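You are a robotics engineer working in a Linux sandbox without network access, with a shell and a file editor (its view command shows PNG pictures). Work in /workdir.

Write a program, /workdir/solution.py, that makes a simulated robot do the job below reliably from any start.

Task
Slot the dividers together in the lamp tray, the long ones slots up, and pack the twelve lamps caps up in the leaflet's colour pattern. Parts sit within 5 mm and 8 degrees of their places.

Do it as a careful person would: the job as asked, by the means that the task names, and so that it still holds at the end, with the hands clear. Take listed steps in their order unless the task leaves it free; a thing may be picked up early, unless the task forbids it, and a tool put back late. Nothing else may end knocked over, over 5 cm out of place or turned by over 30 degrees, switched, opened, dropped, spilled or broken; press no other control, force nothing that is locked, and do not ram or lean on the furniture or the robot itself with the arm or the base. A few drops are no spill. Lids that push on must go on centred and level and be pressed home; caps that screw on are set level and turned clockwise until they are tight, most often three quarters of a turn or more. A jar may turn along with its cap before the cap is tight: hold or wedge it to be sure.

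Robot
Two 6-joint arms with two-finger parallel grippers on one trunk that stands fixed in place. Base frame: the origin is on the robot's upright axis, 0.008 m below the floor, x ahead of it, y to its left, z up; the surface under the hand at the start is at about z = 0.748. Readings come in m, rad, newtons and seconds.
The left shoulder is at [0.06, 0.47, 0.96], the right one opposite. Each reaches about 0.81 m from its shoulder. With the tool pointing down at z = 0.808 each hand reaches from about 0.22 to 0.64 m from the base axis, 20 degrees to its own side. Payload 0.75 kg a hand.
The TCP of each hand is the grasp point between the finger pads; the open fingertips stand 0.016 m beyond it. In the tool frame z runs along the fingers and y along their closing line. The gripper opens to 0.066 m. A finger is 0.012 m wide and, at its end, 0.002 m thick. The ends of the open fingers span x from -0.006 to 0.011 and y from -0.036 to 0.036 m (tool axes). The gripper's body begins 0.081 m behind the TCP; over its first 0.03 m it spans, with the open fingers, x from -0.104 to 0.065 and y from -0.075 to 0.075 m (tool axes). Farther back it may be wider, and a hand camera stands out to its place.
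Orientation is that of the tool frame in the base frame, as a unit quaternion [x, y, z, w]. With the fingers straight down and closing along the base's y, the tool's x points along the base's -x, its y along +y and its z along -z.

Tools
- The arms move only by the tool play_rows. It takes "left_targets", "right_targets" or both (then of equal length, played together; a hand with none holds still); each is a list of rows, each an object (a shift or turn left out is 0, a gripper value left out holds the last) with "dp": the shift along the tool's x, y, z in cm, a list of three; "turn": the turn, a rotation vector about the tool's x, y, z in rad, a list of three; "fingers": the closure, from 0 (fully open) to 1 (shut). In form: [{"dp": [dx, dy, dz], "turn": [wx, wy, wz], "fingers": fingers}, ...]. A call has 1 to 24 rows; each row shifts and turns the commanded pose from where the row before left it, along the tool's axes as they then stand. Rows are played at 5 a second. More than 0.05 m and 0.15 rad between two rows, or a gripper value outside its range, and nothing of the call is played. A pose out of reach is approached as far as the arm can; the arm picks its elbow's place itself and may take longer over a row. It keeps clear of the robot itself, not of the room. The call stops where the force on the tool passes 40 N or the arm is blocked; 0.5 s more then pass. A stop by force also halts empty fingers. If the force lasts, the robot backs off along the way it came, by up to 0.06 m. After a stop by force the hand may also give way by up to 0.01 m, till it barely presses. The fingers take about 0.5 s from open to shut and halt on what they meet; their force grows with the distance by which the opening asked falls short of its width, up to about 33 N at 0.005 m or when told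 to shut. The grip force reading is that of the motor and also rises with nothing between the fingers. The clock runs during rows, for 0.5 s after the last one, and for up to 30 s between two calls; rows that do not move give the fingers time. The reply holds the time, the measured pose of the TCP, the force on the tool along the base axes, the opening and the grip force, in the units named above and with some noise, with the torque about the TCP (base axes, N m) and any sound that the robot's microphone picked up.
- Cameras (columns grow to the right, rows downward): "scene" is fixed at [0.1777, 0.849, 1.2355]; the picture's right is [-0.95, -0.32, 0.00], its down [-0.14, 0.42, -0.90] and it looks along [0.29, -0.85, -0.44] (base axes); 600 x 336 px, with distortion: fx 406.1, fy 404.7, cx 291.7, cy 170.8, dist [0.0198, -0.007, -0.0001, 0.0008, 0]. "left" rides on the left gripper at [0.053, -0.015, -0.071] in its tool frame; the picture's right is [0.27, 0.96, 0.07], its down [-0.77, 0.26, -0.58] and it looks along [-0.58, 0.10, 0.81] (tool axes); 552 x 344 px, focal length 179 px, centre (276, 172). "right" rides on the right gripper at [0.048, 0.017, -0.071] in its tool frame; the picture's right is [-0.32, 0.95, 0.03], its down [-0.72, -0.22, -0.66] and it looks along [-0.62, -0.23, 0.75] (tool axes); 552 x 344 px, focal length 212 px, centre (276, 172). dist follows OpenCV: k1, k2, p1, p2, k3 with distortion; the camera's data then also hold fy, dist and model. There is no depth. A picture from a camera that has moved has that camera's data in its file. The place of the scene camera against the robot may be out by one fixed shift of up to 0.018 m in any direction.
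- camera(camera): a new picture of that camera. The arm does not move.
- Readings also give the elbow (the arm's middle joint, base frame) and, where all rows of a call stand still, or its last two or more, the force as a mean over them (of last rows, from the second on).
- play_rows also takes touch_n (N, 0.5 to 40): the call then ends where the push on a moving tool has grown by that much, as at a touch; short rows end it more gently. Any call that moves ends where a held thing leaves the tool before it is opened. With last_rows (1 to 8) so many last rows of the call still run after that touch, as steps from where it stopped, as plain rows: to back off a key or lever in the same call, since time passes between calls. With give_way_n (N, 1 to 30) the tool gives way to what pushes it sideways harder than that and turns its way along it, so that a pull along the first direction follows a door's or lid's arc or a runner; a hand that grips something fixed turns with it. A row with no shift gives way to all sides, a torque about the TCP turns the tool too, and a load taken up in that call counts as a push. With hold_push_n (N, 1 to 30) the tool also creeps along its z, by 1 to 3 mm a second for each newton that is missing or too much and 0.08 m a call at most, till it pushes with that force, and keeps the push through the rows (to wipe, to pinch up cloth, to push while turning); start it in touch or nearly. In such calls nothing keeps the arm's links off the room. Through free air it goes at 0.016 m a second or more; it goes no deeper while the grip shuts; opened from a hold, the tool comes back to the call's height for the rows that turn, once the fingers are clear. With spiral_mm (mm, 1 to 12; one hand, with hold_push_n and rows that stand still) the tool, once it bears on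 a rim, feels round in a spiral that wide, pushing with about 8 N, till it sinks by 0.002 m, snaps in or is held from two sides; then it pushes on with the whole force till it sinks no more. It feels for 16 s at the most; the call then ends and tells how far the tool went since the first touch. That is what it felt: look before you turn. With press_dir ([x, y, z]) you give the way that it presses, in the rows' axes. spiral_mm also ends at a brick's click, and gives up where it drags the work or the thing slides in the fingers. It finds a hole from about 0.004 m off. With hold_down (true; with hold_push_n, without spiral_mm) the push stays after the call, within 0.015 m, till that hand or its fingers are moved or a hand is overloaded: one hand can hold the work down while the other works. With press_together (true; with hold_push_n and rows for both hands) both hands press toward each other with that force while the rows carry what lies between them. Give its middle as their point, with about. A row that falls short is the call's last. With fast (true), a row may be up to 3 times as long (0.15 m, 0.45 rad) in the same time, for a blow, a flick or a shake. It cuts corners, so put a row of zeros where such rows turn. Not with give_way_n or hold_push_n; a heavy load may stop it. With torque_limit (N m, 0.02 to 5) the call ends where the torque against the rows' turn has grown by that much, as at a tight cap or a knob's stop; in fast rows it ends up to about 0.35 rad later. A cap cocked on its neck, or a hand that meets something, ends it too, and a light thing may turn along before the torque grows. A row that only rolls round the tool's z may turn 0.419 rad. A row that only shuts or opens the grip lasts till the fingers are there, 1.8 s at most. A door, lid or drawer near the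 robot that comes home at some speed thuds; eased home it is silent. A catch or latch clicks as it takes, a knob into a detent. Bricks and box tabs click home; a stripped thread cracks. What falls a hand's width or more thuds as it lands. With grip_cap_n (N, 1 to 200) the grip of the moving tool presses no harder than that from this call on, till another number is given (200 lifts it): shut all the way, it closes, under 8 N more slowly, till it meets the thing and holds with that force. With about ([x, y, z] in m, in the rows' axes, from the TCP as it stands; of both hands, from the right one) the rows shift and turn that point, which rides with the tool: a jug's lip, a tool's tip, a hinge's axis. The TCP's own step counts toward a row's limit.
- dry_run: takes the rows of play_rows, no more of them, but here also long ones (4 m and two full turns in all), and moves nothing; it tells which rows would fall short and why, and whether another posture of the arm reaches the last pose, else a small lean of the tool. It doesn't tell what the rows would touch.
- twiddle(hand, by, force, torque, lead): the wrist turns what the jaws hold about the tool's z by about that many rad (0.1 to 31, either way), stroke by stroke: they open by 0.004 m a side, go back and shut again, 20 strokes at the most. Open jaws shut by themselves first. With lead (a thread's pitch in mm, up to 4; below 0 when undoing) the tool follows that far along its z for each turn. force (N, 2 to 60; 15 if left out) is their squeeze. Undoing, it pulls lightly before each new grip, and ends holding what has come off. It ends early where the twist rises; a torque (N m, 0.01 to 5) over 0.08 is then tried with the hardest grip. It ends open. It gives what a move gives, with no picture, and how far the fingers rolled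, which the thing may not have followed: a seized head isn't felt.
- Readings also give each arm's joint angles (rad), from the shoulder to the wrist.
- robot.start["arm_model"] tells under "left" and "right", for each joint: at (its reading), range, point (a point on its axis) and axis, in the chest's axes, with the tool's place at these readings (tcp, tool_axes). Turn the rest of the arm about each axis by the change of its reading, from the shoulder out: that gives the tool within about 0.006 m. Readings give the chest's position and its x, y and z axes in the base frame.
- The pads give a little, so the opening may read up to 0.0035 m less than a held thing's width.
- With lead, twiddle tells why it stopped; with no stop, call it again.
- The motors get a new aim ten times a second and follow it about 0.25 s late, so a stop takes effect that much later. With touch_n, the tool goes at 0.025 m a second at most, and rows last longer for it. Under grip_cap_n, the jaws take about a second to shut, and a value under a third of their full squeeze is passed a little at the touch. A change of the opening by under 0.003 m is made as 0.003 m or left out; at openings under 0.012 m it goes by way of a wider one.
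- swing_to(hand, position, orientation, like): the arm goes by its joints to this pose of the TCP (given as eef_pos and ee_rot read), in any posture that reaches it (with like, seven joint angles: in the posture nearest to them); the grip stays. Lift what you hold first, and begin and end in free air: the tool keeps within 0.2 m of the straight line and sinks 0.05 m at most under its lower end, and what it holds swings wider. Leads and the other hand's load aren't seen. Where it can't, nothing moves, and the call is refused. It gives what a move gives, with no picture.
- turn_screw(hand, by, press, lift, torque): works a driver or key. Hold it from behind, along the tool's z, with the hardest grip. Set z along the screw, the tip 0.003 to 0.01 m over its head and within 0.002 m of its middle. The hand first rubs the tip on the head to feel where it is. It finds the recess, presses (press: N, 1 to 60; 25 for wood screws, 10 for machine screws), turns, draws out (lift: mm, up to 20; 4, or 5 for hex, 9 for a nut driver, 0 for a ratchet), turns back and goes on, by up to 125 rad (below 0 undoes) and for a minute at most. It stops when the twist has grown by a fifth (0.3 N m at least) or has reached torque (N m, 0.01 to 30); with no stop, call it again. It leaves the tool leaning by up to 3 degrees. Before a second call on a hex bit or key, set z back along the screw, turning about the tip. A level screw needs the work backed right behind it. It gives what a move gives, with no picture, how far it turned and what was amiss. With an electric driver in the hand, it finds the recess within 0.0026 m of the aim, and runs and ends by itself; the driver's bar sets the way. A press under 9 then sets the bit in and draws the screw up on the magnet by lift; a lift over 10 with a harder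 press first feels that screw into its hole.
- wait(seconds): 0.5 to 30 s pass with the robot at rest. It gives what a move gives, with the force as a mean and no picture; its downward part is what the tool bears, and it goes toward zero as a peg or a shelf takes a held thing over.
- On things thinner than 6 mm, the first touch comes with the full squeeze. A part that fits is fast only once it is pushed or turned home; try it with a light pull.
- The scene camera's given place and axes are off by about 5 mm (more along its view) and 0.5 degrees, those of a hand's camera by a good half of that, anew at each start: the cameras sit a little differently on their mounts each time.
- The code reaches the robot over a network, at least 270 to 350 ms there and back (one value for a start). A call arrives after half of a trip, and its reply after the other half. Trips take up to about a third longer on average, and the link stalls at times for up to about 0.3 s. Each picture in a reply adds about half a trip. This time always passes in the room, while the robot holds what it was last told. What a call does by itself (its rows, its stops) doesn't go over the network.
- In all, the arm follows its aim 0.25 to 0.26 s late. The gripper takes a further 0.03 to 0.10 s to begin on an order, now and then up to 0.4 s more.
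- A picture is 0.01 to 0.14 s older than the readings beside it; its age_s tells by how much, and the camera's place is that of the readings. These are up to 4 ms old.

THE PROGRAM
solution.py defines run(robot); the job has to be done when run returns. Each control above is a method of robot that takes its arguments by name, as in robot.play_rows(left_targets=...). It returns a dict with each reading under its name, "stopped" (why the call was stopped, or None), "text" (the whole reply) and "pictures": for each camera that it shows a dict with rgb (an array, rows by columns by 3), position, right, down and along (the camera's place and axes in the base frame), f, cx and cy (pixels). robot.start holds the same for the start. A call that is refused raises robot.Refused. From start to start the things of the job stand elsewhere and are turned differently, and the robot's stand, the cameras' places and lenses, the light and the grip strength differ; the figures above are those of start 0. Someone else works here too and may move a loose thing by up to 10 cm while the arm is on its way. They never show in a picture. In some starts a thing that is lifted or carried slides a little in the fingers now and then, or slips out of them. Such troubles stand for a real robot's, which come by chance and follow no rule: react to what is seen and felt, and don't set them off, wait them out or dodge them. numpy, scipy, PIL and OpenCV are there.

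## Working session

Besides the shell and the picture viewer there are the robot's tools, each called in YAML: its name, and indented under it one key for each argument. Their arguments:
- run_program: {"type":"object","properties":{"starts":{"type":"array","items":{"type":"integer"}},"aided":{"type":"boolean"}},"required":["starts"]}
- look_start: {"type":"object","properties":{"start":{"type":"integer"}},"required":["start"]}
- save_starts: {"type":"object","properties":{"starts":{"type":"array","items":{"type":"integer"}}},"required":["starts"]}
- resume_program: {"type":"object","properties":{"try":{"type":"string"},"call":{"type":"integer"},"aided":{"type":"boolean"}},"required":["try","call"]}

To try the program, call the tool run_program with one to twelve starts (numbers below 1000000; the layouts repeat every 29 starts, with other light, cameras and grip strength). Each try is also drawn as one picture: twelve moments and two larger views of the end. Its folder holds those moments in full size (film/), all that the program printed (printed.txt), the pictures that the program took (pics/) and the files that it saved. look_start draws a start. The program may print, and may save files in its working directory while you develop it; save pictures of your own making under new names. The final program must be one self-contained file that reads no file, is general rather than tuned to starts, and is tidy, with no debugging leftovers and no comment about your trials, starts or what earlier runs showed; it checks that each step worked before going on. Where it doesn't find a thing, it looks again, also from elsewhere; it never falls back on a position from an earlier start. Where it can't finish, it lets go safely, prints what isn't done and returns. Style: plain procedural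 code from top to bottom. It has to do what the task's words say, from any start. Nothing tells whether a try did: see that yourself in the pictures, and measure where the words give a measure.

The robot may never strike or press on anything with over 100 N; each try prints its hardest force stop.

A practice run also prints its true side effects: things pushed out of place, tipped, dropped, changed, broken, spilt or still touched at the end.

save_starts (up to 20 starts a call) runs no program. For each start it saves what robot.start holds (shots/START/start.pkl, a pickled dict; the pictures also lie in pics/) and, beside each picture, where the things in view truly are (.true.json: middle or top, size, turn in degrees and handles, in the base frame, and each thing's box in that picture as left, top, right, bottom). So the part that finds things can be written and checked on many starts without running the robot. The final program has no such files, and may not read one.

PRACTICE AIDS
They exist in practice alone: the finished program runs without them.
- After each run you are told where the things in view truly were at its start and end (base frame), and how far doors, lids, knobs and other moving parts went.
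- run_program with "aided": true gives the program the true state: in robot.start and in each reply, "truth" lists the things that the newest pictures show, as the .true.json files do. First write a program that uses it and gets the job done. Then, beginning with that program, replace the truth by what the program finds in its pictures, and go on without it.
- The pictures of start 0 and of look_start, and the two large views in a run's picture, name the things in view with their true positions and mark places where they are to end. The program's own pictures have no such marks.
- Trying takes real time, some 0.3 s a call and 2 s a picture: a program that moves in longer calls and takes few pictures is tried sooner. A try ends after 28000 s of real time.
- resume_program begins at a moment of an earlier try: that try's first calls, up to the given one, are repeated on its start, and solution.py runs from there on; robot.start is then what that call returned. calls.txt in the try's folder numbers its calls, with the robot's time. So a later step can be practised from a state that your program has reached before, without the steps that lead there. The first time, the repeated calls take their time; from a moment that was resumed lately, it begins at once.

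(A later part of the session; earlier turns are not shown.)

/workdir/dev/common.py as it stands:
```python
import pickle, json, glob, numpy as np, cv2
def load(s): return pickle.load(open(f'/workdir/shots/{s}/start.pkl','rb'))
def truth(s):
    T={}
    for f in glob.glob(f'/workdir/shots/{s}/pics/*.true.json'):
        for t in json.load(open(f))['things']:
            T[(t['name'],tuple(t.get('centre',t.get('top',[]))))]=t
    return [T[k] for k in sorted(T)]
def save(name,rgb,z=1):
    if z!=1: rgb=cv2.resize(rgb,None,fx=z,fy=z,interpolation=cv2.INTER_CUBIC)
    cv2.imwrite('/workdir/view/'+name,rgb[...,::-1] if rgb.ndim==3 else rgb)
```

View /workdir/view/m0.png

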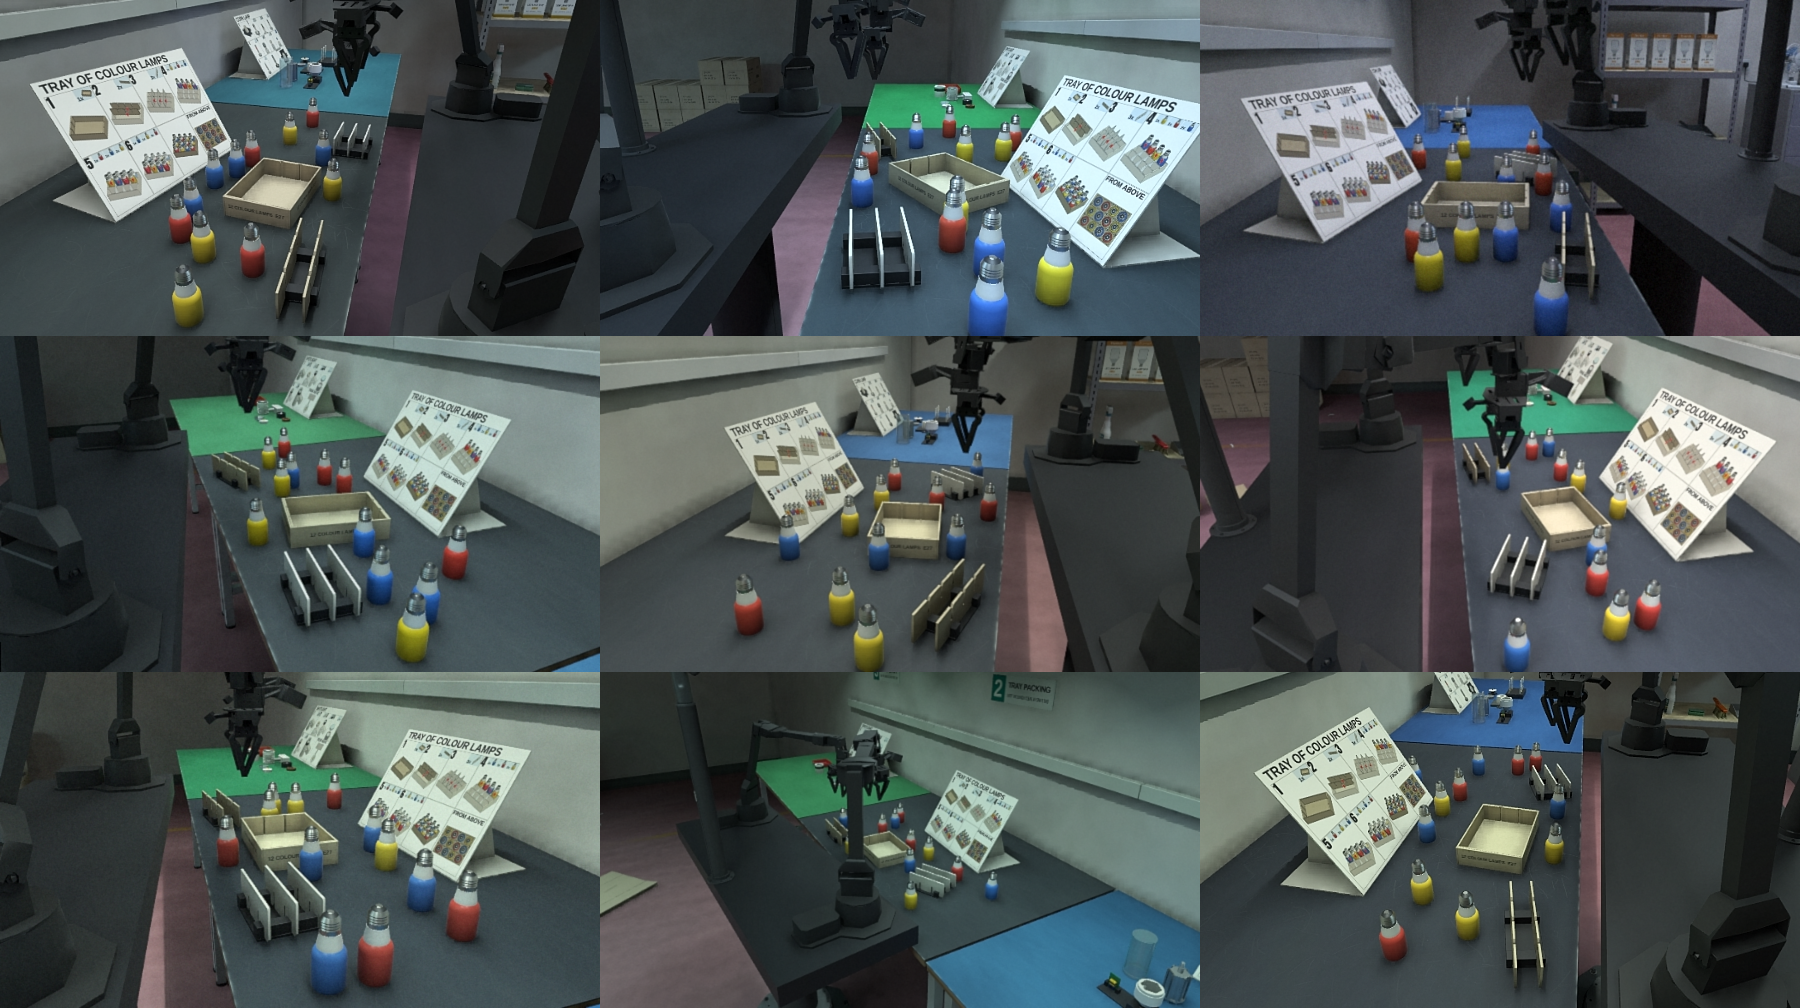

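```bash
cd /workdir/dev; python3 -c "
from common import *
for s in range(29):
    T=truth(s)
    print(s,' '.join('%s(%.2f,%.2f%s)'%(t['name'][0]+t['name'].split()[1][0],t['centre'][0],t['centre'][1],',%d,t%d'%(t['yaw'],t['tilt']) if 'div' in t['name'] or 'tray' in t['name'] else ('' if t['tilt']==0 else ' TILT')) for t in T))
ims=[cv2.resize(load(s)['pictures']['scene']['rgb'],(600,336)) for s in list(range(18,29))+[13]]
save(f'm2.png',np.vstack([np.hstack(ims[i*3:i*3+3]) for i in range(4)]))
save('a.png',load(1)['pictures']['scene']['rgb'][50:336,220:600],4)
"
```

```text
0 bl(0.42,-0.14) bl(0.61,0.00) bl(0.64,0.07) lt(0.47,0.08,-92,t0) ld(0.31,0.32,-82,t0) ld(0.35,0.32,-82,t0) rl(0.42,0.33) rl(0.53,-0.41) rl(0.59,0.29) rl(0.60,-0.07) sd(0.33,-0.26,92,t0) sd(0.36,-0.25,92,t0) sd(0.41,-0.25,92,t0) yl(0.35,0.03) yl(0.52,0.32) yl(0.55,-0.24)
1 bl(0.32,-0.06) bl(0.44,0.39) bl(0.54,-0.32) lt(0.51,0.02,-58,t0) ld(0.31,0.34,-76,t0) ld(0.35,0.35,-76,t0) rl(0.32,0.14) rl(0.49,-0.24) rl(0.56,0.52) rl(0.75,0.37) sd(0.32,-0.30,97,t0) sd(0.37,-0.30,97,t0) sd(0.41,-0.29,97,t0) yl(0.51,-0.18) yl(0.58,0.23) yl(0.69,0.27)
2 bl(0.31,0.14) bl(0.39,-0.07) bl(0.41,0.46) lt(0.46,0.04,169,t0) ld(0.31,0.31,-106,t0) ld(0.35,0.30,-106,t0) rl(0.26,-0.39) rl(0.29,-0.08) rl(0.58,0.23) rl(0.60,-0.36) sd(0.28,-0.24,134,t0) sd(0.31,-0.21,134,t0) sd(0.34,-0.19,134,t0) yl(0.46,-0.48) yl(0.50,0.24) yl(0.56,0.33)
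3 bl(0.47,0.23) bl(0.51,-0.34) bl(0.54,-0.18) lt(0.51,-0.05,176,t0) ld(0.29,0.31,-66,t0) ld(0.33,0.33,-66,t0) rl(0.50,0.52) rl(0.57,0.23) rl(0.60,0.14) sd(0.36,-0.32,93,t0) sd(0.41,-0.31,93,t0) sd(0.45,-0.31,93,t0) yl(0.33,-0.08) yl(0.43,0.17) yl(0.43,0.41) yl(0.50,-0.48)
4 bl(0.33,-0.48) bl(0.36,0.05) bl(0.70,0.13) lt(0.48,-0.02,-85,t0) ld(0.33,0.28,-109,t0) ld(0.37,0.26,-109,t0) rl(0.29,-0.17) rl(0.43,-0.20) rl(0.58,-0.35) rl(0.66,0.37) sd(0.36,-0.39,136,t0) sd(0.39,-0.36,136,t0) sd(0.41,-0.34,136,t0) yl(0.45,0.41) yl(0.58,-0.18) yl(0.61,-0.01)
5 bl(0.33,-0.35) bl(0.41,0.29) bl(0.55,-0.11) bl(0.60,0.51) lt(0.52,0.06,-83,t0) ld(0.32,0.41,-84,t0) ld(0.36,0.41,-84,t0) rl(0.52,-0.19) rl(0.57,-0.29) rl(0.59,0.32) sd(0.34,-0.11,66,t0) sd(0.37,-0.13,66,t0) sd(0.41,-0.15,66,t0) yl(0.43,0.40) yl(0.51,-0.31) yl(0.68,0.08)
6 bl(0.41,-0.41) bl(0.64,-0.23) bl(0.66,0.06) lt(0.46,0.11,95,t0) ld(0.29,0.38,-77,t0) ld(0.34,0.39,-77,t0) rl(0.31,0.04) rl(0.48,-0.41) rl(0.66,-0.33) rl(0.67,0.44) sd(0.34,-0.22,99,t0) sd(0.38,-0.21,99,t0) sd(0.43,-0.21,99,t0) yl(0.44,0.27) yl(0.46,0.35) yl(0.64,-0.05)
7 bl(0.44,-0.21) bl(0.56,-0.52) bl(0.63,0.17) lt(0.44,-0.03,-97,t0) ld(0.34,0.23,-98,t0) ld(0.38,0.23,-98,t0) rl(0.54,-0.36) rl(0.55,-0.07) rl(0.55,0.15) rl(0.69,0.21) sd(0.39,-0.37,108,t0) sd(0.43,-0.35,108,t0) sd(0.47,-0.34,108,t0) yl(0.29,-0.41) yl(0.33,0.06) yl(0.56,-0.17)
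8 bl(0.29,-0.13) bl(0.60,0.05) bl(0.74,-0.23) lt(0.41,0.03,-93,t0) ld(0.29,0.32,-77,t0) ld(0.33,0.33,-77,t0) rl(0.39,-0.41) rl(0.45,-0.38) rl(0.52,0.39) rl(0.58,-0.17) sd(0.29,-0.29,111,t0) sd(0.33,-0.27,111,t0) sd(0.36,-0.26,111,t0) yl(0.28,0.07) yl(0.41,0.32) yl(0.60,-0.08)
9 bl(0.40,-0.40) bl(0.46,-0.55) bl(0.63,-0.06) lt(0.42,-0.13,-103,t0) ld(0.39,0.13,-102,t0) ld(0.43,0.12,-102,t0) rl(0.27,-0.13) rl(0.32,0.00) rl(0.44,-0.49) rl(0.56,0.11) sd(0.28,-0.34,116,t0) sd(0.32,-0.32,116,t0) sd(0.35,-0.30,116,t0) yl(0.46,-0.32) yl(0.57,-0.42) yl(0.67,0.21)
10 bl(0.49,-0.39) bl(0.56,-0.24) bl(0.58,0.41) lt(0.40,0.06,-106,t0) ld(0.37,0.44,-98,t0) ld(0.41,0.43,-98,t0) rl(0.43,0.24) rl(0.52,0.43) rl(0.61,0.30) rl(0.63,0.20) sd(0.27,-0.21,49,t0) sd(0.30,-0.24,49,t0) sd(0.33,-0.27,49,t0) yl(0.39,-0.09) yl(0.52,-0.07) yl(0.72,0.55)
11 bl(0.28,0.17) bl(0.34,-0.12) bl(0.60,0.13) lt(0.43,0.06,-84,t0) ld(0.33,0.40,-83,t0) ld(0.37,0.40,-83,t0) rl(0.38,-0.40) rl(0.51,0.54) rl(0.58,0.05) rl(0.61,-0.35) sd(0.36,-0.24,102,t0) sd(0.40,-0.23,-79,t0) sd(0.44,-0.22,102,t0) yl(0.28,0.04) yl(0.49,0.28) yl(0.58,0.22)
12 bl(0.38,0.33) bl(0.59,0.25) bl(0.65,0.31) lt(0.51,-0.03,-68,t0) ld(0.29,0.25,-74,t0) ld(0.33,0.26,-74,t0) rl(0.44,0.19) rl(0.45,-0.41) rl(0.51,-0.35) rl(0.53,-0.26) sd(0.30,-0.36,97,t0) sd(0.34,-0.36,97,t0) sd(0.37,-0.35,97,t0) yl(0.34,-0.11) yl(0.51,-0.19) yl(0.58,0.15)
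13 bl(0.28,-0.17) bl(0.35,-0.28) bl(0.42,-0.41) bl(0.43,0.21) lt(0.46,-0.11,-89,t0) ld(0.33,0.23,-105,t0) ld(0.37,0.21,-105,t0) rl(0.33,0.03) rl(0.39,-0.47) rl(0.53,0.29) sd(0.20,-0.40,73,t0) sd(0.27,-0.42,74,t0) sd(0.31,-0.43,74,t0) yl(0.51,-0.32) yl(0.64,-0.36) yl(0.68,0.25)
14 bl(0.57,0.39) bl(0.61,0.05) bl(0.66,0.15) lt(0.42,0.10,74,t0) ld(0.28,0.41,-94,t0) ld(0.32,0.40,-94,t0) rl(0.43,0.47) rl(0.57,-0.09) rl(0.62,0.21) rl(0.64,-0.06) sd(0.42,-0.18,116,t0) sd(0.45,-0.16,116,t0) sd(0.49,-0.15,116,t0) yl(0.44,0.56) yl(0.47,0.64) yl(0.69,-0.12)
15 bl(0.32,-0.53) bl(0.33,-0.14) bl(0.72,0.10) lt(0.52,-0.10,-115,t0) ld(0.39,0.17,-109,t0) ld(0.43,0.16,-109,t0) rl(0.52,0.30) rl(0.53,-0.27) rl(0.63,0.20) rl(0.75,0.27) sd(0.36,-0.35,71,t0) sd(0.40,-0.36,71,t0) sd(0.44,-0.37,71,t0) yl(0.51,-0.47) yl(0.64,-0.23) yl(0.66,-0.10)
16 bl(0.27,0.09) bl(0.53,-0.36) bl(0.55,0.34) lt(0.47,0.02,-94,t0) ld(0.29,0.28,-62,t0) ld(0.34,0.29,-62,t0) rl(0.45,0.37) rl(0.56,0.41) rl(0.59,-0.20) rl(0.71,-0.38) sd(0.30,-0.25,102,t0) sd(0.35,-0.24,102,t0) sd(0.39,-0.23,102,t0) yl(0.33,-0.02) yl(0.47,-0.27) yl(0.47,-0.21)
17 bl(0.35,0.44) bl(0.48,0.38) bl(0.59,-0.02) lt(0.42,0.08,99,t0) ld(0.27,0.31,-91,t0) ld(0.31,0.31,-91,t0) rl(0.41,0.37) rl(0.42,0.45) rl(0.49,-0.39) rl(0.55,0.24) sd(0.30,-0.14,75,t0) sd(0.34,-0.15,75,t0) sd(0.38,-0.16,75,t0) yl(0.28,0.16) yl(0.47,-0.30) yl(0.49,-0.14)
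18 bl(0.39,0.10) bl(0.48,0.23) bl(0.48,-0.28) lt(0.47,-0.04,-2,t0) ld(0.29,0.33,-95,t0) ld(0.34,0.33,-95,t0) rl(0.51,0.18) rl(0.55,-0.18) rl(0.57,0.29) rl(0.68,-0.32) sd(0.34,-0.21,85,t0) sd(0.38,-0.22,85,t0) sd(0.42,-0.22,85,t0) yl(0.43,0.32) yl(0.46,-0.50) yl(0.65,-0.43)
19 bl(0.38,-0.17) bl(0.50,0.26) bl(0.50,0.41) bl(0.57,-0.21) lt(0.52,0.02,-92,t0) ld(0.39,0.31,-92,t0) ld(0.43,0.31,-92,t0) rl(0.46,-0.21) rl(0.50,0.34) rl(0.71,-0.33) sd(0.34,-0.30,71,t0) sd(0.38,-0.31,71,t0) sd(0.42,-0.33,71,t0) yl(0.52,-0.26) yl(0.64,0.35) yl(0.66,0.16)
20 bl(0.53,-0.36) bl(0.53,0.28) bl(0.62,-0.45) lt(0.52,0.03,-110,t0) ld(0.40,0.25,-95,t0) ld(0.44,0.25,-95,t0) rl(0.36,0.03) rl(0.41,-0.49) rl(0.54,0.22) rl(0.55,0.41) sd(0.31,-0.29,82,t0) sd(0.35,-0.29,82,t0) sd(0.40,-0.30,82,t0) yl(0.42,-0.41) yl(0.61,-0.20) yl(0.61,0.29)
21 bl(0.48,0.18) bl(0.48,0.35) bl(0.61,-0.23) lt(0.49,0.01,5,t0) ld(0.31,0.37,-88,t0) ld(0.35,0.37,-88,t0) rl(0.41,-0.12) rl(0.43,0.48) rl(0.67,0.40) rl(0.75,-0.31) sd(0.33,-0.28,94,t0) sd(0.37,-0.28,94,t0) sd(0.41,-0.28,94,t0) yl(0.37,0.16) yl(0.55,-0.36) yl(0.74,-0.23)
22 bl(0.43,-0.62) bl(0.54,0.20) bl(0.67,0.04) lt(0.51,-0.10,-25,t0) ld(0.43,0.18,-102,t0) ld(0.47,0.17,-102,t0) rl(0.33,-0.20) rl(0.40,-0.53) rl(0.51,0.34) rl(0.54,0.03) sd(0.34,-0.36,79,t0) sd(0.39,-0.37,79,t0) sd(0.43,-0.37,79,t0) yl(0.30,-0.53) yl(0.60,-0.28) yl(0.69,-0.41)
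23 bl(0.36,0.33) bl(0.45,0.38) bl(0.47,-0.13) lt(0.45,0.08,152,t0) ld(0.26,0.39,-99,t0) ld(0.30,0.39,-99,t0) rl(0.35,-0.08) rl(0.37,0.41) rl(0.38,-0.39) rl(0.51,-0.20) sd(0.31,-0.23,117,t0) sd(0.35,-0.21,117,t0) sd(0.39,-0.19,117,t0) yl(0.40,0.50) yl(0.56,-0.11) yl(0.56,0.43)
24 bl(0.30,0.36) bl(0.40,0.27) bl(0.64,-0.20) lt(0.47,0.01,94,t0) ld(0.27,0.20,-74,t0) ld(0.31,0.21,-74,t0) rl(0.42,0.37) rl(0.59,0.07) rl(0.68,-0.29) sd(0.46,-0.27,97,t0) sd(0.50,-0.26,97,t0) sd(0.54,-0.26,97,t0) yl(0.44,-0.49) yl(0.44,0.21) yl(0.51,0.22) yl(0.64,-0.06)
25 bl(0.36,-0.43) bl(0.57,-0.26) bl(0.58,-0.15) lt(0.48,-0.01,-13,t0) ld(0.41,0.26,-90,t0) ld(0.45,0.26,-90,t0) rl(0.30,0.03) rl(0.31,0.22) rl(0.37,0.12) rl(0.43,-0.22) sd(0.31,-0.16,65,t0) sd(0.34,-0.18,65,t0) sd(0.38,-0.19,65,t0) yl(0.29,0.35) yl(0.46,-0.43) yl(0.58,-0.35)
26 bl(0.35,0.05) bl(0.54,0.40) bl(0.64,-0.28) lt(0.53,-0.03,-135,t0) ld(0.31,0.30,-85,t0) ld(0.35,0.31,-85,t0) rl(0.42,0.36) rl(0.51,0.30) rl(0.70,0.34) rl(0.71,-0.38) sd(0.40,-0.27,114,t0) sd(0.44,-0.26,114,t0) sd(0.48,-0.24,114,t0) yl(0.34,-0.15) yl(0.56,-0.28) yl(0.64,0.17)
27 bl(0.45,-0.38) bl(0.56,0.32) bl(0.66,0.28) lt(0.49,-0.18,157,t0) ld(0.45,0.16,-127,t0) ld(0.48,0.13,-127,t0) rl(0.36,-0.54) rl(0.50,-0.04) rl(0.52,-0.57) rl(0.66,-0.59) sd(0.29,-0.40,80,t0) sd(0.33,-0.41,80,t0) sd(0.37,-0.41,80,t0) yl(0.35,-0.08) yl(0.53,-0.35) yl(0.60,-0.05)
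28 bl(0.52,-0.14) bl(0.60,0.05) bl(0.64,0.39) lt(0.45,0.05,-63,t0) ld(0.24,0.30,-78,t0) ld(0.28,0.30,-78,t0) rl(0.38,0.25) rl(0.48,-0.44) rl(0.57,-0.08) rl(0.70,-0.19) sd(0.32,-0.22,102,t0) sd(0.36,-0.21,102,t0) sd(0.40,-0.21,102,t0) yl(0.31,-0.03) yl(0.47,0.45) yl(0.50,-0.31)
```

View /workdir/view/m1.png

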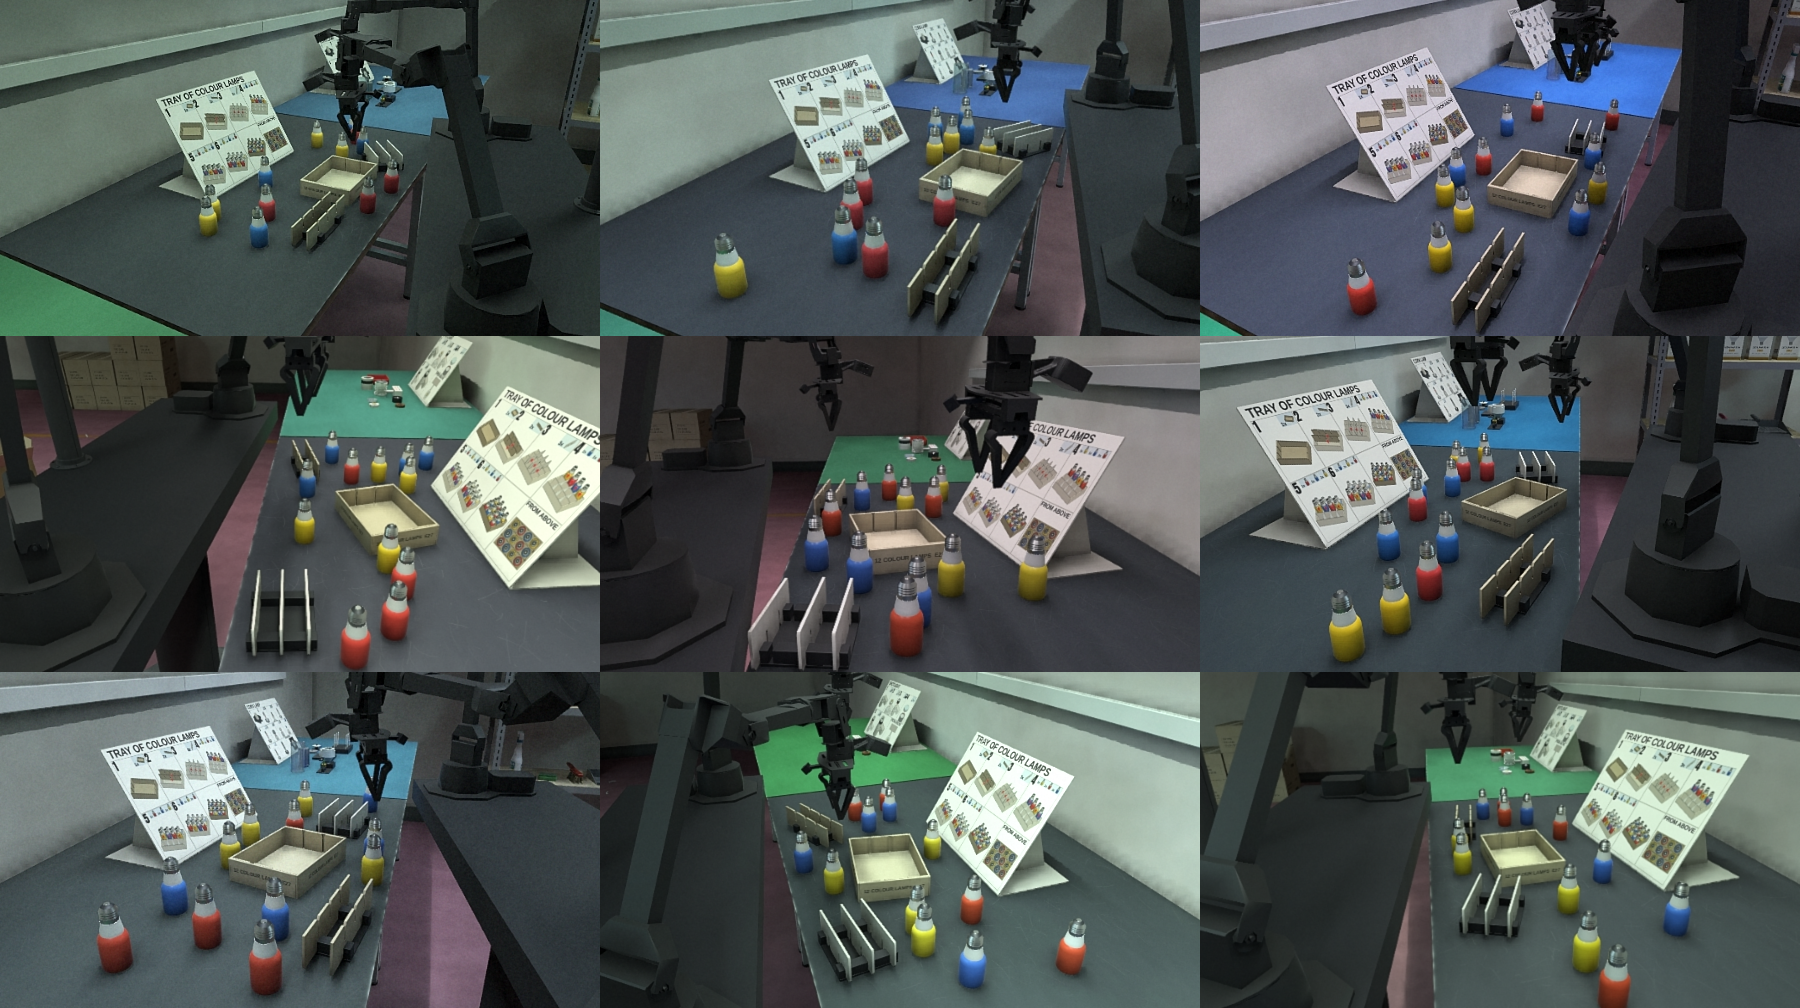

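View /workdir/view/m2.png

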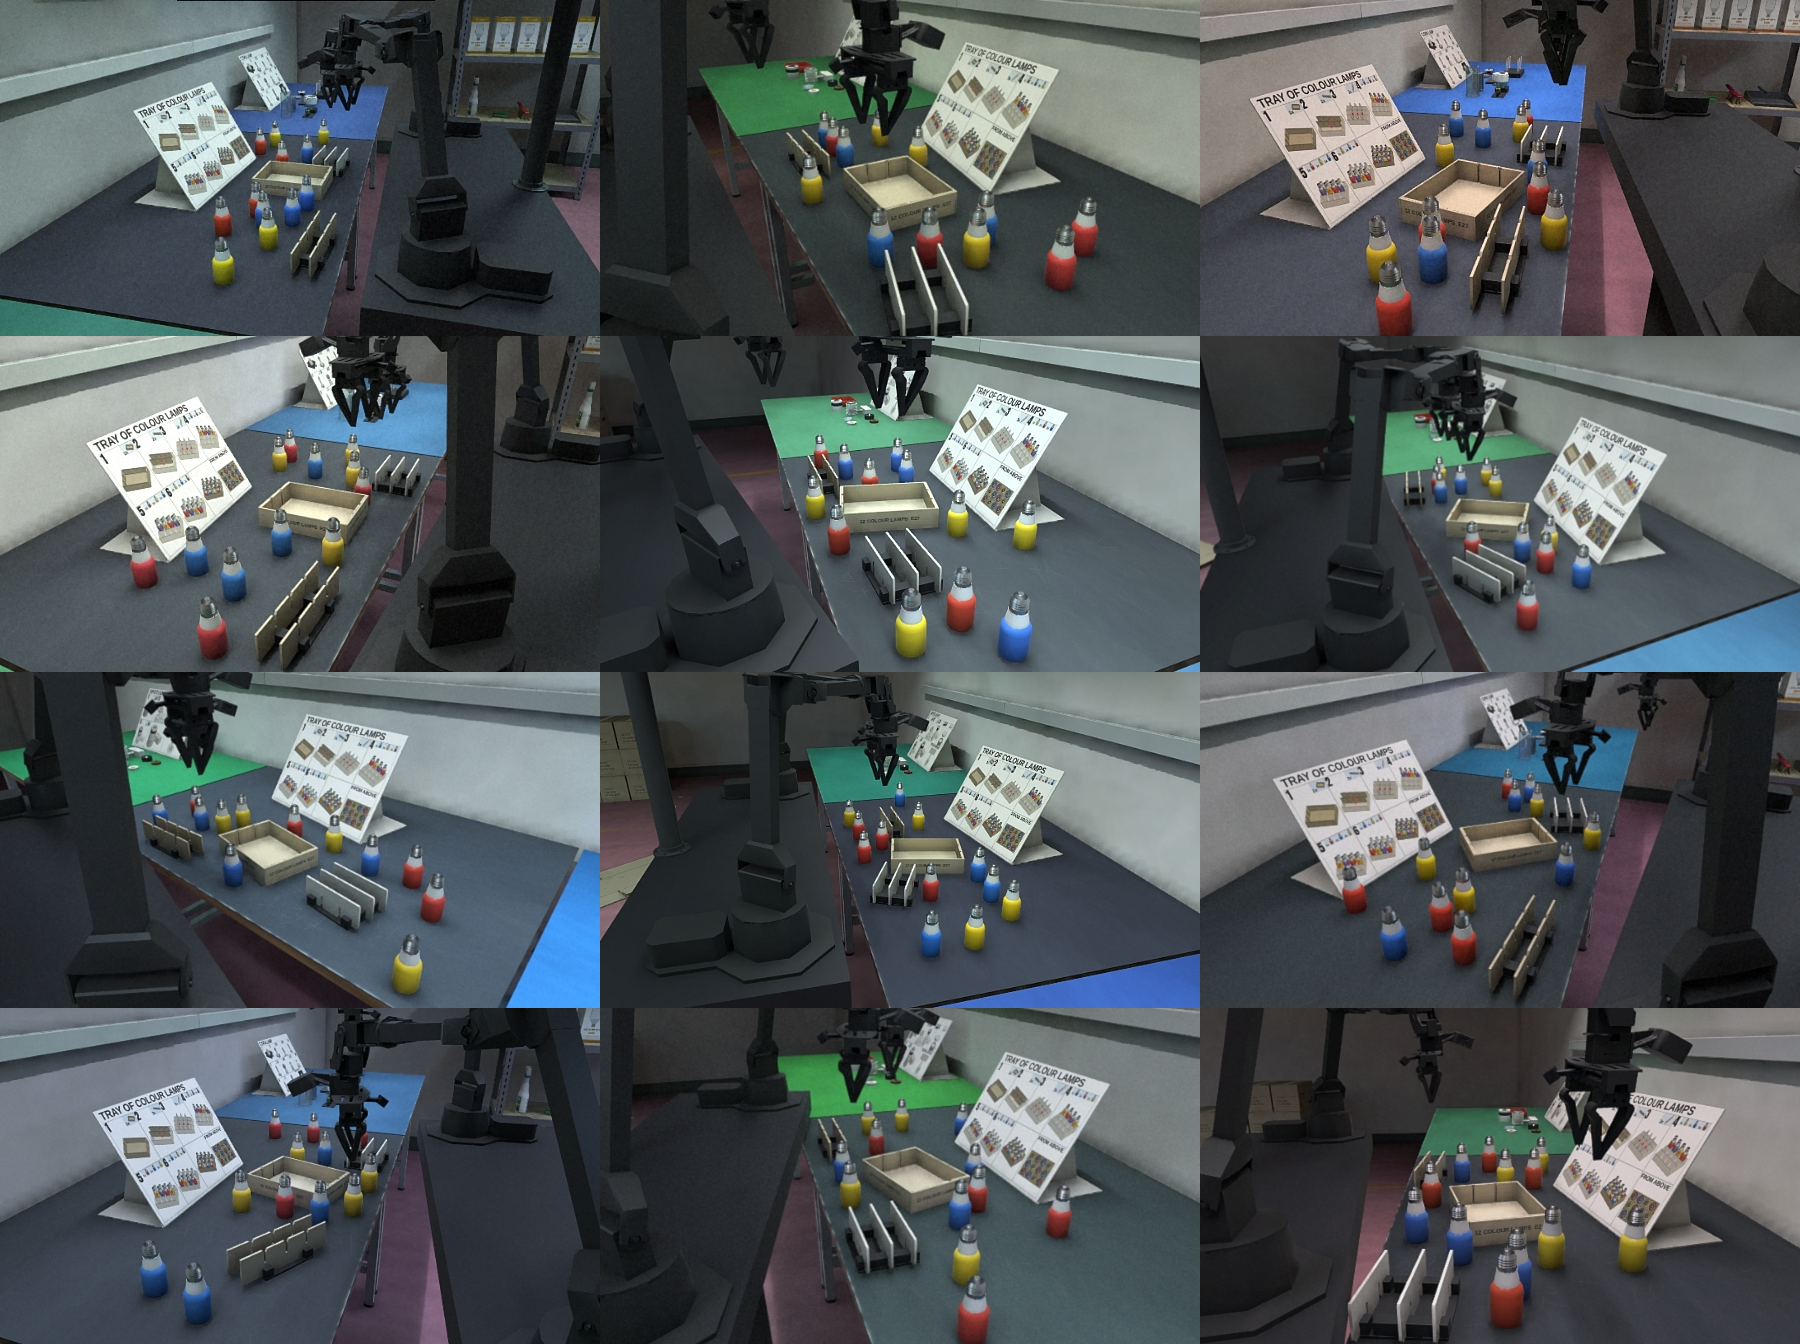

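View /workdir/view/a.png

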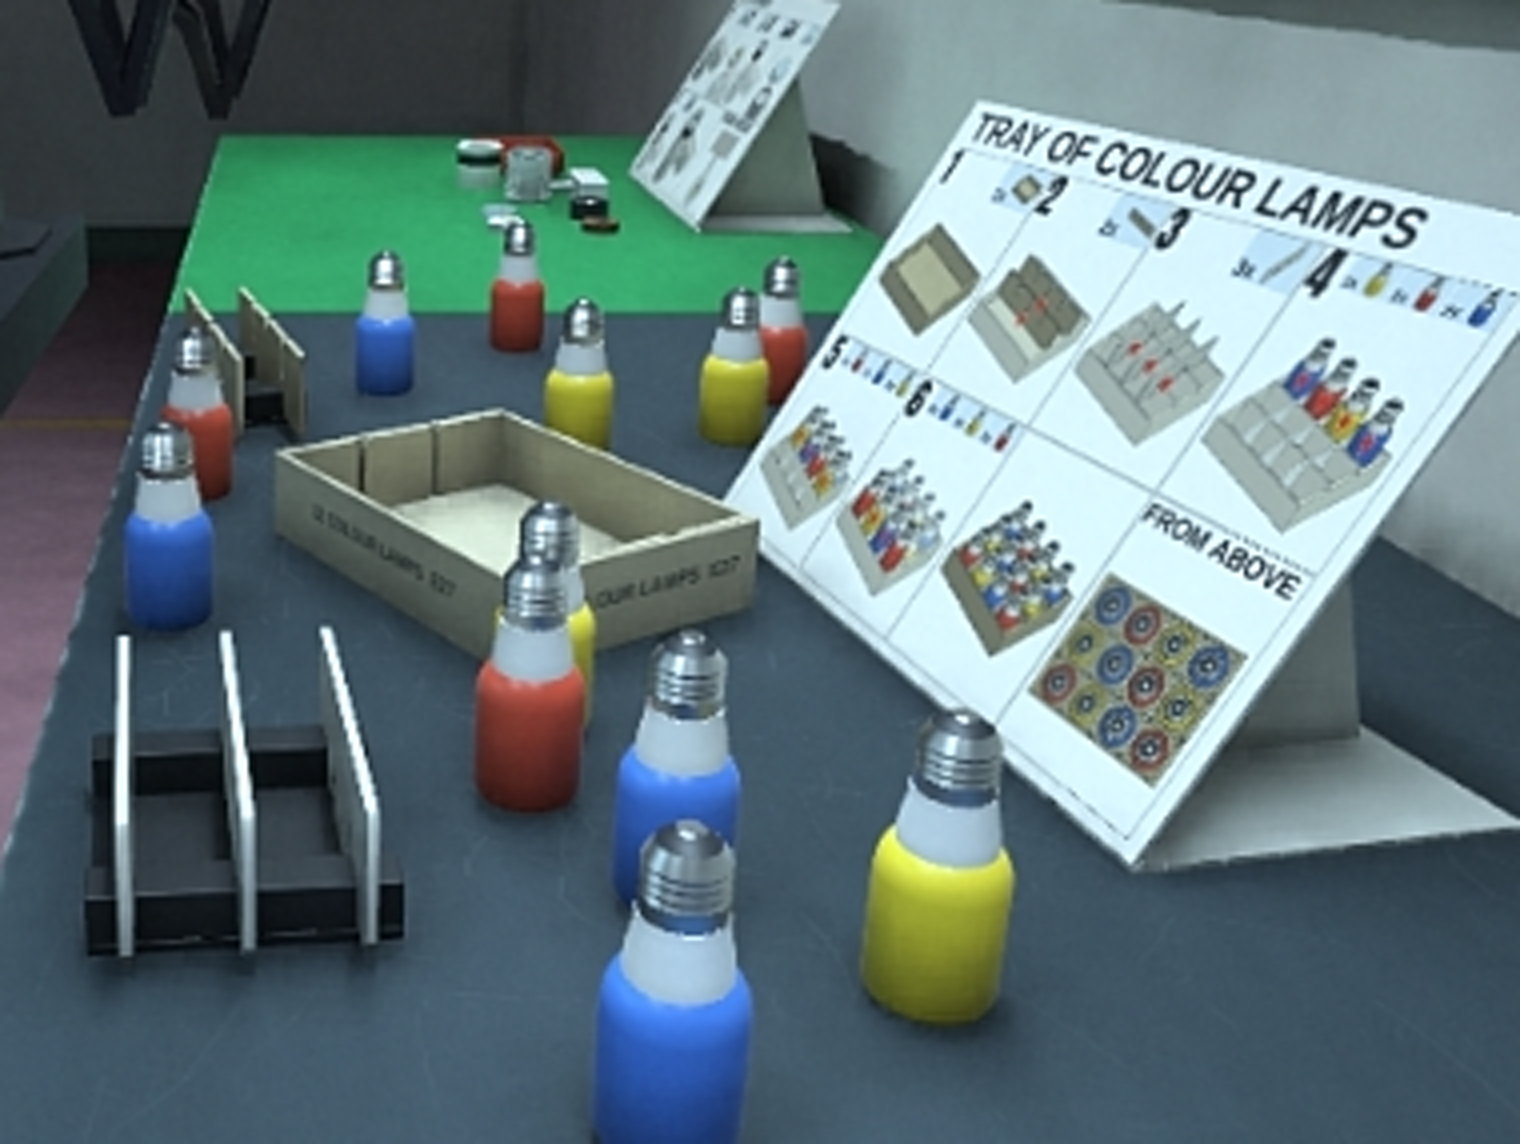

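```bash
cd /workdir; cat > dev/lib0.py <<'E'
import numpy as np, pickle, time
from scipy.spatial.transform import Rotation as Rot
LOG=[]
def pose(r,h):
    T=np.eye(4); T[:3,:3]=Rot.from_quat(r[h+'_ee_rot']).as_matrix(); T[:3,3]=r[h+'_eef_pos']; return T
def down(p,yaw=0,pitch=0):
    T=np.eye(4); T[:3,:3]=Rot.from_euler('z',yaw,degrees=True).as_matrix()@Rot.from_euler('y',pitch,degrees=True).as_matrix()@np.diag([-1.,1,-1]); T[:3,3]=p; return T
def rows(A,B,step=0.04,ang=0.13,fingers=None):
    rv=Rot.from_matrix(A[:3,:3].T@B[:3,:3]).as_rotvec(); d=B[:3,3]-A[:3,3]
    n=max(1,int(np.ceil(max(np.linalg.norm(d)/step,np.linalg.norm(rv)/ang))))
    out=[];R=A[:3,:3]
    for i in range(n):
        row={'dp':(R.T@d/n*100).tolist(),'turn':(rv/n).tolist()}
        if fingers is not None: row['fingers']=fingers
        out.append(row); R=R@Rot.from_rotvec(rv/n).as_matrix()
    return out
class Log:
    def __init__(s,robot): s.r=robot; s.start=robot.start; s.Refused=robot.Refused; s.last=robot.start; LOG.append(('start',{},robot.start))
    def __getattr__(s,n):
        def f(**k):
            t=time.time(); r=getattr(s.r,n)(**k); r['wall']=time.time()-t; LOG.append((n,k,r)); s.last=r; return r
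        return f
def dump(): pickle.dump(LOG,open('log.pkl','wb'))
def go(rb,h,B,**k):
    rr=rows(pose(rb.last,h),B,**k)
    for i in range(0,len(rr),24): r=rb.play_rows(**{h+'_targets':rr[i:i+24]})
    A=pose(r,h)
    print(h,'t=%.1f'%r['time'],'err mm',np.round((A[:3,3]-B[:3,3])*1e3,1),'deg',np.round(np.degrees(Rot.from_matrix(A[:3,:3]@B[:3,:3].T).as_rotvec()),2),r['stopped'],list(r.get('pictures',{})),'wall %.1f'%r['wall'],r[h+'_contact_force'])
    return r
E
cat dev/lib0.py > solution.py; cat >> solution.py <<'E'
def run(robot):
    rb=Log(robot)
    import os; print(os.getcwd(), os.listdir('.'))
    try:
        print(len(robot.start['truth']),robot.start['truth'])
        r=go(rb,'right',down([0.3,-0.3,0.98]))
        print(r['text'])
        for i in range(3):
            r=rb.play_rows(right_targets=[{'dp':[0,0,0]}]); print(r['right_eef_pos'],r['right_ee_rot'],r['left_eef_pos'])
        for i in range(6):
            r=rb.play_rows(right_targets=[{'dp':[0.1,0,0]}]); print(r['right_eef_pos'],r['right_ee_rot'])
        for i in range(6):
            r=rb.play_rows(right_targets=[{'dp':[0,0,-0.1]}]); print(r['right_eef_pos'],r['right_ee_rot'])
        r=rb.camera(camera='right'); print(r['text'],r['wall'])
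        go(rb,'right',down([0.29,-0.26,0.88])); rb.camera(camera='right')
        go(rb,'right',down([0.27,-0.26,0.83])); rb.camera(camera='right')
        go(rb,'right',down([0.3,-0.3,0.98]))
        go(rb,'right',down([0.62,-0.1,0.93],0,-10)); rb.camera(camera='right')
        go(rb,'right',down([0.62,0.0,0.97],0,-10)); rb.camera(camera='right')
        go(rb,'right',down([0.3,-0.3,0.98]))
        go(rb,'left',down([0.45,0.08,0.95])); rb.camera(camera='left')
        go(rb,'left',down([0.45,0.08,0.87])); rb.camera(camera='left')
        go(rb,'left',down([0.475,0.08,0.87],-90)); rb.camera(camera='left')
        go(rb,'left',down([0.475,0.03,0.83],-90)); rb.camera(camera='left')
        go(rb,'left',down([0.475,-0.02,0.83],-90)); rb.camera(camera='left')
        rb.camera(camera='scene')
        go(rb,'left',down([0.475,0.08,0.93],-90))
        go(rb,'left',down([0.3,0.32,0.93],0)); rb.camera(camera='left')
        go(rb,'left',down([0.27,0.31,0.84],0)); rb.camera(camera='left')
        go(rb,'left',down([0.3,0.32,0.93],0))
        go(rb,'left',down([0.62,0.15,0.97],0,-10)); rb.camera(camera='left')
    finally:
        dump()
E
```

```text
(no output)
```

run_program:
  starts: [0]
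  aided: true

```text
start 0: the program crashed; ended at 19 s after 17 calls; force stops 0; side effects: none; picture: runs/004_start0/film.png
truly, at the start (base frame, m): lamp tray middle [0.475, 0.081, 0.772], turned -92.0 degrees; long divider middle [0.314, 0.318, 0.78], turned -82.0 degrees; long divider middle [0.354, 0.324, 0.78], turned -82.0 degrees; short divider middle [0.325, -0.256, 0.78], turned 92.0 degrees; short divider middle [0.365, -0.254, 0.78], turned 92.0 degrees; short divider middle [0.405, -0.253, 0.78], turned 92.0 degrees; red lamp middle [0.422, 0.329, 0.798], turned -31.0 degrees; yellow lamp middle [0.523, 0.323, 0.798], turned -179.0 degrees; blue lamp middle [0.637, 0.072, 0.798], turned 124.0 degrees; red lamp middle [0.53, -0.407, 0.798], turned 63.0 degrees; yellow lamp middle [0.352, 0.034, 0.798], turned -160.0 degrees; blue lamp middle [0.61, 0.004, 0.798], turned 115.0 degrees; red lamp middle [0.594, 0.286, 0.798], turned 84.0 degrees; yellow lamp middle [0.553, -0.243, 0.798], turned 14.0 degrees; blue lamp middle [0.421, -0.136, 0.798], turned 76.0 degrees; red lamp middle [0.599, -0.068, 0.798], turned 136.0 degrees
truly, at the end (base frame, m): lamp tray middle [0.475, 0.081, 0.772], turned -92.0 degrees; long divider middle [0.314, 0.318, 0.78], turned -82.0 degrees; long divider middle [0.354, 0.324, 0.78], turned -82.0 degrees; short divider middle [0.325, -0.256, 0.78], turned 92.0 degrees; short divider middle [0.365, -0.254, 0.78], turned 92.0 degrees; short divider middle [0.405, -0.253, 0.78], turned 92.0 degrees; red lamp middle [0.422, 0.329, 0.798], turned -31.0 degrees; yellow lamp middle [0.523, 0.323, 0.798], turned -179.0 degrees; blue lamp middle [0.637, 0.072, 0.798], turned 124.0 degrees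; red lamp middle [0.53, -0.407, 0.798], turned 63.0 degrees; yellow lamp middle [0.352, 0.034, 0.798], turned -160.0 degrees; blue lamp middle [0.61, 0.004, 0.798], turned 115.0 degrees; red lamp middle [0.594, 0.286, 0.798], turned 84.0 degrees; yellow lamp middle [0.553, -0.243, 0.798], turned 14.0 degrees; blue lamp middle [0.421, -0.136, 0.798], turned 76.0 degrees; red lamp middle [0.599, -0.068, 0.798], turned 136.0 degrees
 deg [-0.34  0.8   0.23] None [] wall 0.9 [10.2, 7.5, 1.5]
time: 2.1
left_eef_pos: [0.3013, 0.1875, 1.087]
left_ee_rot: [0.0, 1.0, 0.004, -0.004]
left_contact_force: [0.3, -0.1, 0.8]
left_ft_torque: [0.1, 0.18, -0.02]
left_opening: 0.0659
left_finger_force: 0.0
left_joint angles: [0.864, 0.054, 0.0, 1.415, 0.0, 1.684, 0.864]
left_elbow: [0.109, 0.4119, 1.2562]
right_eef_pos: [0.3029, -0.2975, 0.9797]
right_ee_rot: [-0.002, 1.0, -0.003, -0.007]
right_contact_force: [10.2, 7.5, 1.5]
right_ft_torque: [-0.29, 0.28, 0.0]
right_opening: 0.0659
right_finger_force: 0.1
right_joint angles: [0.614, -0.152, 0.0, 2.014, 0.005, 1.293, 0.609]
right_elbow: [0.0711, -0.4619, 1.266]
right joints allow a turn about the tool's z of: [2.443, -3.665]
chest position: [-0.0, -0.0, 0.9601]
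chest axes: [[1.0, 0.0, 0.0], [0.0, 1.0, 0.0], [0.0, 0.0, 1.0]]
[0.3024, -0.2986, 0.9796] [-0.002, 1.0, -0.003, -0.007] [0.3013, 0.1875, 1.087]
[0.3024, -0.2986, 0.9796] [-0.002, 1.0, -0.003, -0.007] [0.3013, 0.1875, 1.087]
[0.3023, -0.2986, 0.9796] [-0.002, 1.0, -0.003, -0.007] [0.3013, 0.1875, 1.087]
[0.3019, -0.2993, 0.9788] [-0.002, 1.0, -0.002, -0.007]
[0.3011, -0.3002, 0.9774] [-0.002, 1.0, -0.002, -0.007]
[0.3001, -0.2999, 0.978] [-0.002, 1.0, -0.002, -0.006]
[0.2991, -0.3006, 0.9774] [-0.002, 1.0, -0.003, -0.007]
[0.2978, -0.3003, 0.9776] [-0.002, 1.0, -0.002, -0.006]
[0.2965, -0.3004, 0.9776] [-0.001, 1.0, -0.003, -0.007]
[0.2961, -0.3006, 0.9782] [-0.001, 1.0, -0.002, -0.006]
[0.296, -0.3007, 0.9785] [-0.001, 1.0, -0.001, -0.005]
[0.2954, -0.3011, 0.9787] [-0.001, 1.0, -0.002, -0.007]
[0.2954, -0.3011, 0.9787] [-0.001, 1.0, -0.002, -0.007]
[0.2942, -0.3016, 0.9795] [-0.001, 1.0, -0.003, -0.009]
[0.2936, -0.3017, 0.981] [-0.001, 1.0, -0.003, -0.008]
taken 0.49613142013549805
Traceback (most recent call last):
  File "solution.py", line 44, in run
    go(rb,'right',down([0.29,-0.26,0.88])); rb.camera(camera='right')
    ~~^^^^^^^^^^^^^^^^^^^^^^^^^^^^^^^^^^^^
  File "solution.py", line 25, in go
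    rr=rows(pose(rb.last,h),B,**k)
            ~~~~^^^^^^^^^^^
  File "solution.py", line 5, in pose
    T=np.eye(4); T[:3,:3]=Rot.from_quat(r[h+'_ee_rot']).as_matrix(); T[:3,3]=r[h+'_eef_pos']; return T
                                        ~^^^^^^^^^^^^^
KeyError: 'right_ee_rot'
```

```bash
cd /workdir; ls -R runs/004_start0 | head -40; head -c 600 runs/004_start0/printed.txt; cat runs/004_start0/calls.txt | head -5
python3 - <<'E'
s=open('/workdir/dev/lib0.py').read()
s=s.replace("LOG.append((n,k,r)); s.last=r; return r","LOG.append((n,k,r))\n            if 'left_eef_pos' in r: s.last=r\n            return r")
s=s.replace("s.last=robot.start;","s.last=robot.start; s.cmd={h:pose(robot.start,h) for h in ('left','right')};")
s=s.replace("rr=rows(pose(rb.last,h),B,**k)","rr=rows(rb.cmd[h],B,**k)+[{}]*2; rb.cmd[h]=B")
open('/workdir/dev/lib0.py','w').write(s)
t=open('/workdir/solution.py').read()
t=t[t.index('def run'):]
a=t.index("        print(r['text'])"); b=t.index("        r=rb.camera(camera='right')")
t=t[:a]+t[b:]
t=t.replace("print(len(robot.start['truth']),robot.start['truth'])","print(len(robot.start['truth']))")
open('/workdir/solution.py','w').write(s+t)
E
```

```text
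runs/004_start0:
calls.txt
film
film.png
log.pkl
pics
printed.txt
solution.py

runs/004_start0/film:
00_0s.png
01_0s.png
02_5s.png
03_5s.png
04_5s.png
05_11s.png
06_11s.png
07_16s.png
08_16s.png
09_16s.png
10_19s.png
11_19s.png

runs/004_start0/pics:
000_left.json
000_left.png
000_right.json
000_right.png
000_scene.json
000_scene.png
020_right.json
020_right.png
/workdir/runs/004_start0 ['.link', 'solution.py', 'printed.txt', 'pics']
16 [{'name': 'lamp tray', 'centre': [0.475, 0.081, 0.772], 'size': [0.211, 0.154, 0.048], 'yaw': -92.0, 'tilt': 0, 'foot_top_z': [0.748, 0.796]}, {'name': 'long divider', 'centre': [0.314, 0.318, 0.78], 'size': [0.202, 0.004, 0.054], 'yaw': -82.0, 'tilt': 0, 'foot_top_z': [0.753, 0.806]}, {'name': 'long divider', 'centre': [0.354, 0.324, 0.78], 'size': [0.202, 0.004, 0.054], 'yaw': -82.0, 'tilt': 0, 'foot_top_z': [0.753, 0.806]}, {'name': 'short divider', 'centre': [0.325, -0.256, 0.78], 'size': [0.145, 0.004, 0.054], 'ya1 2.1 s play_rows
2 3.1 s play_rows
3 4.2 s play_rows
4 5.3 s play_rows
5 6.3 s play_rows
```

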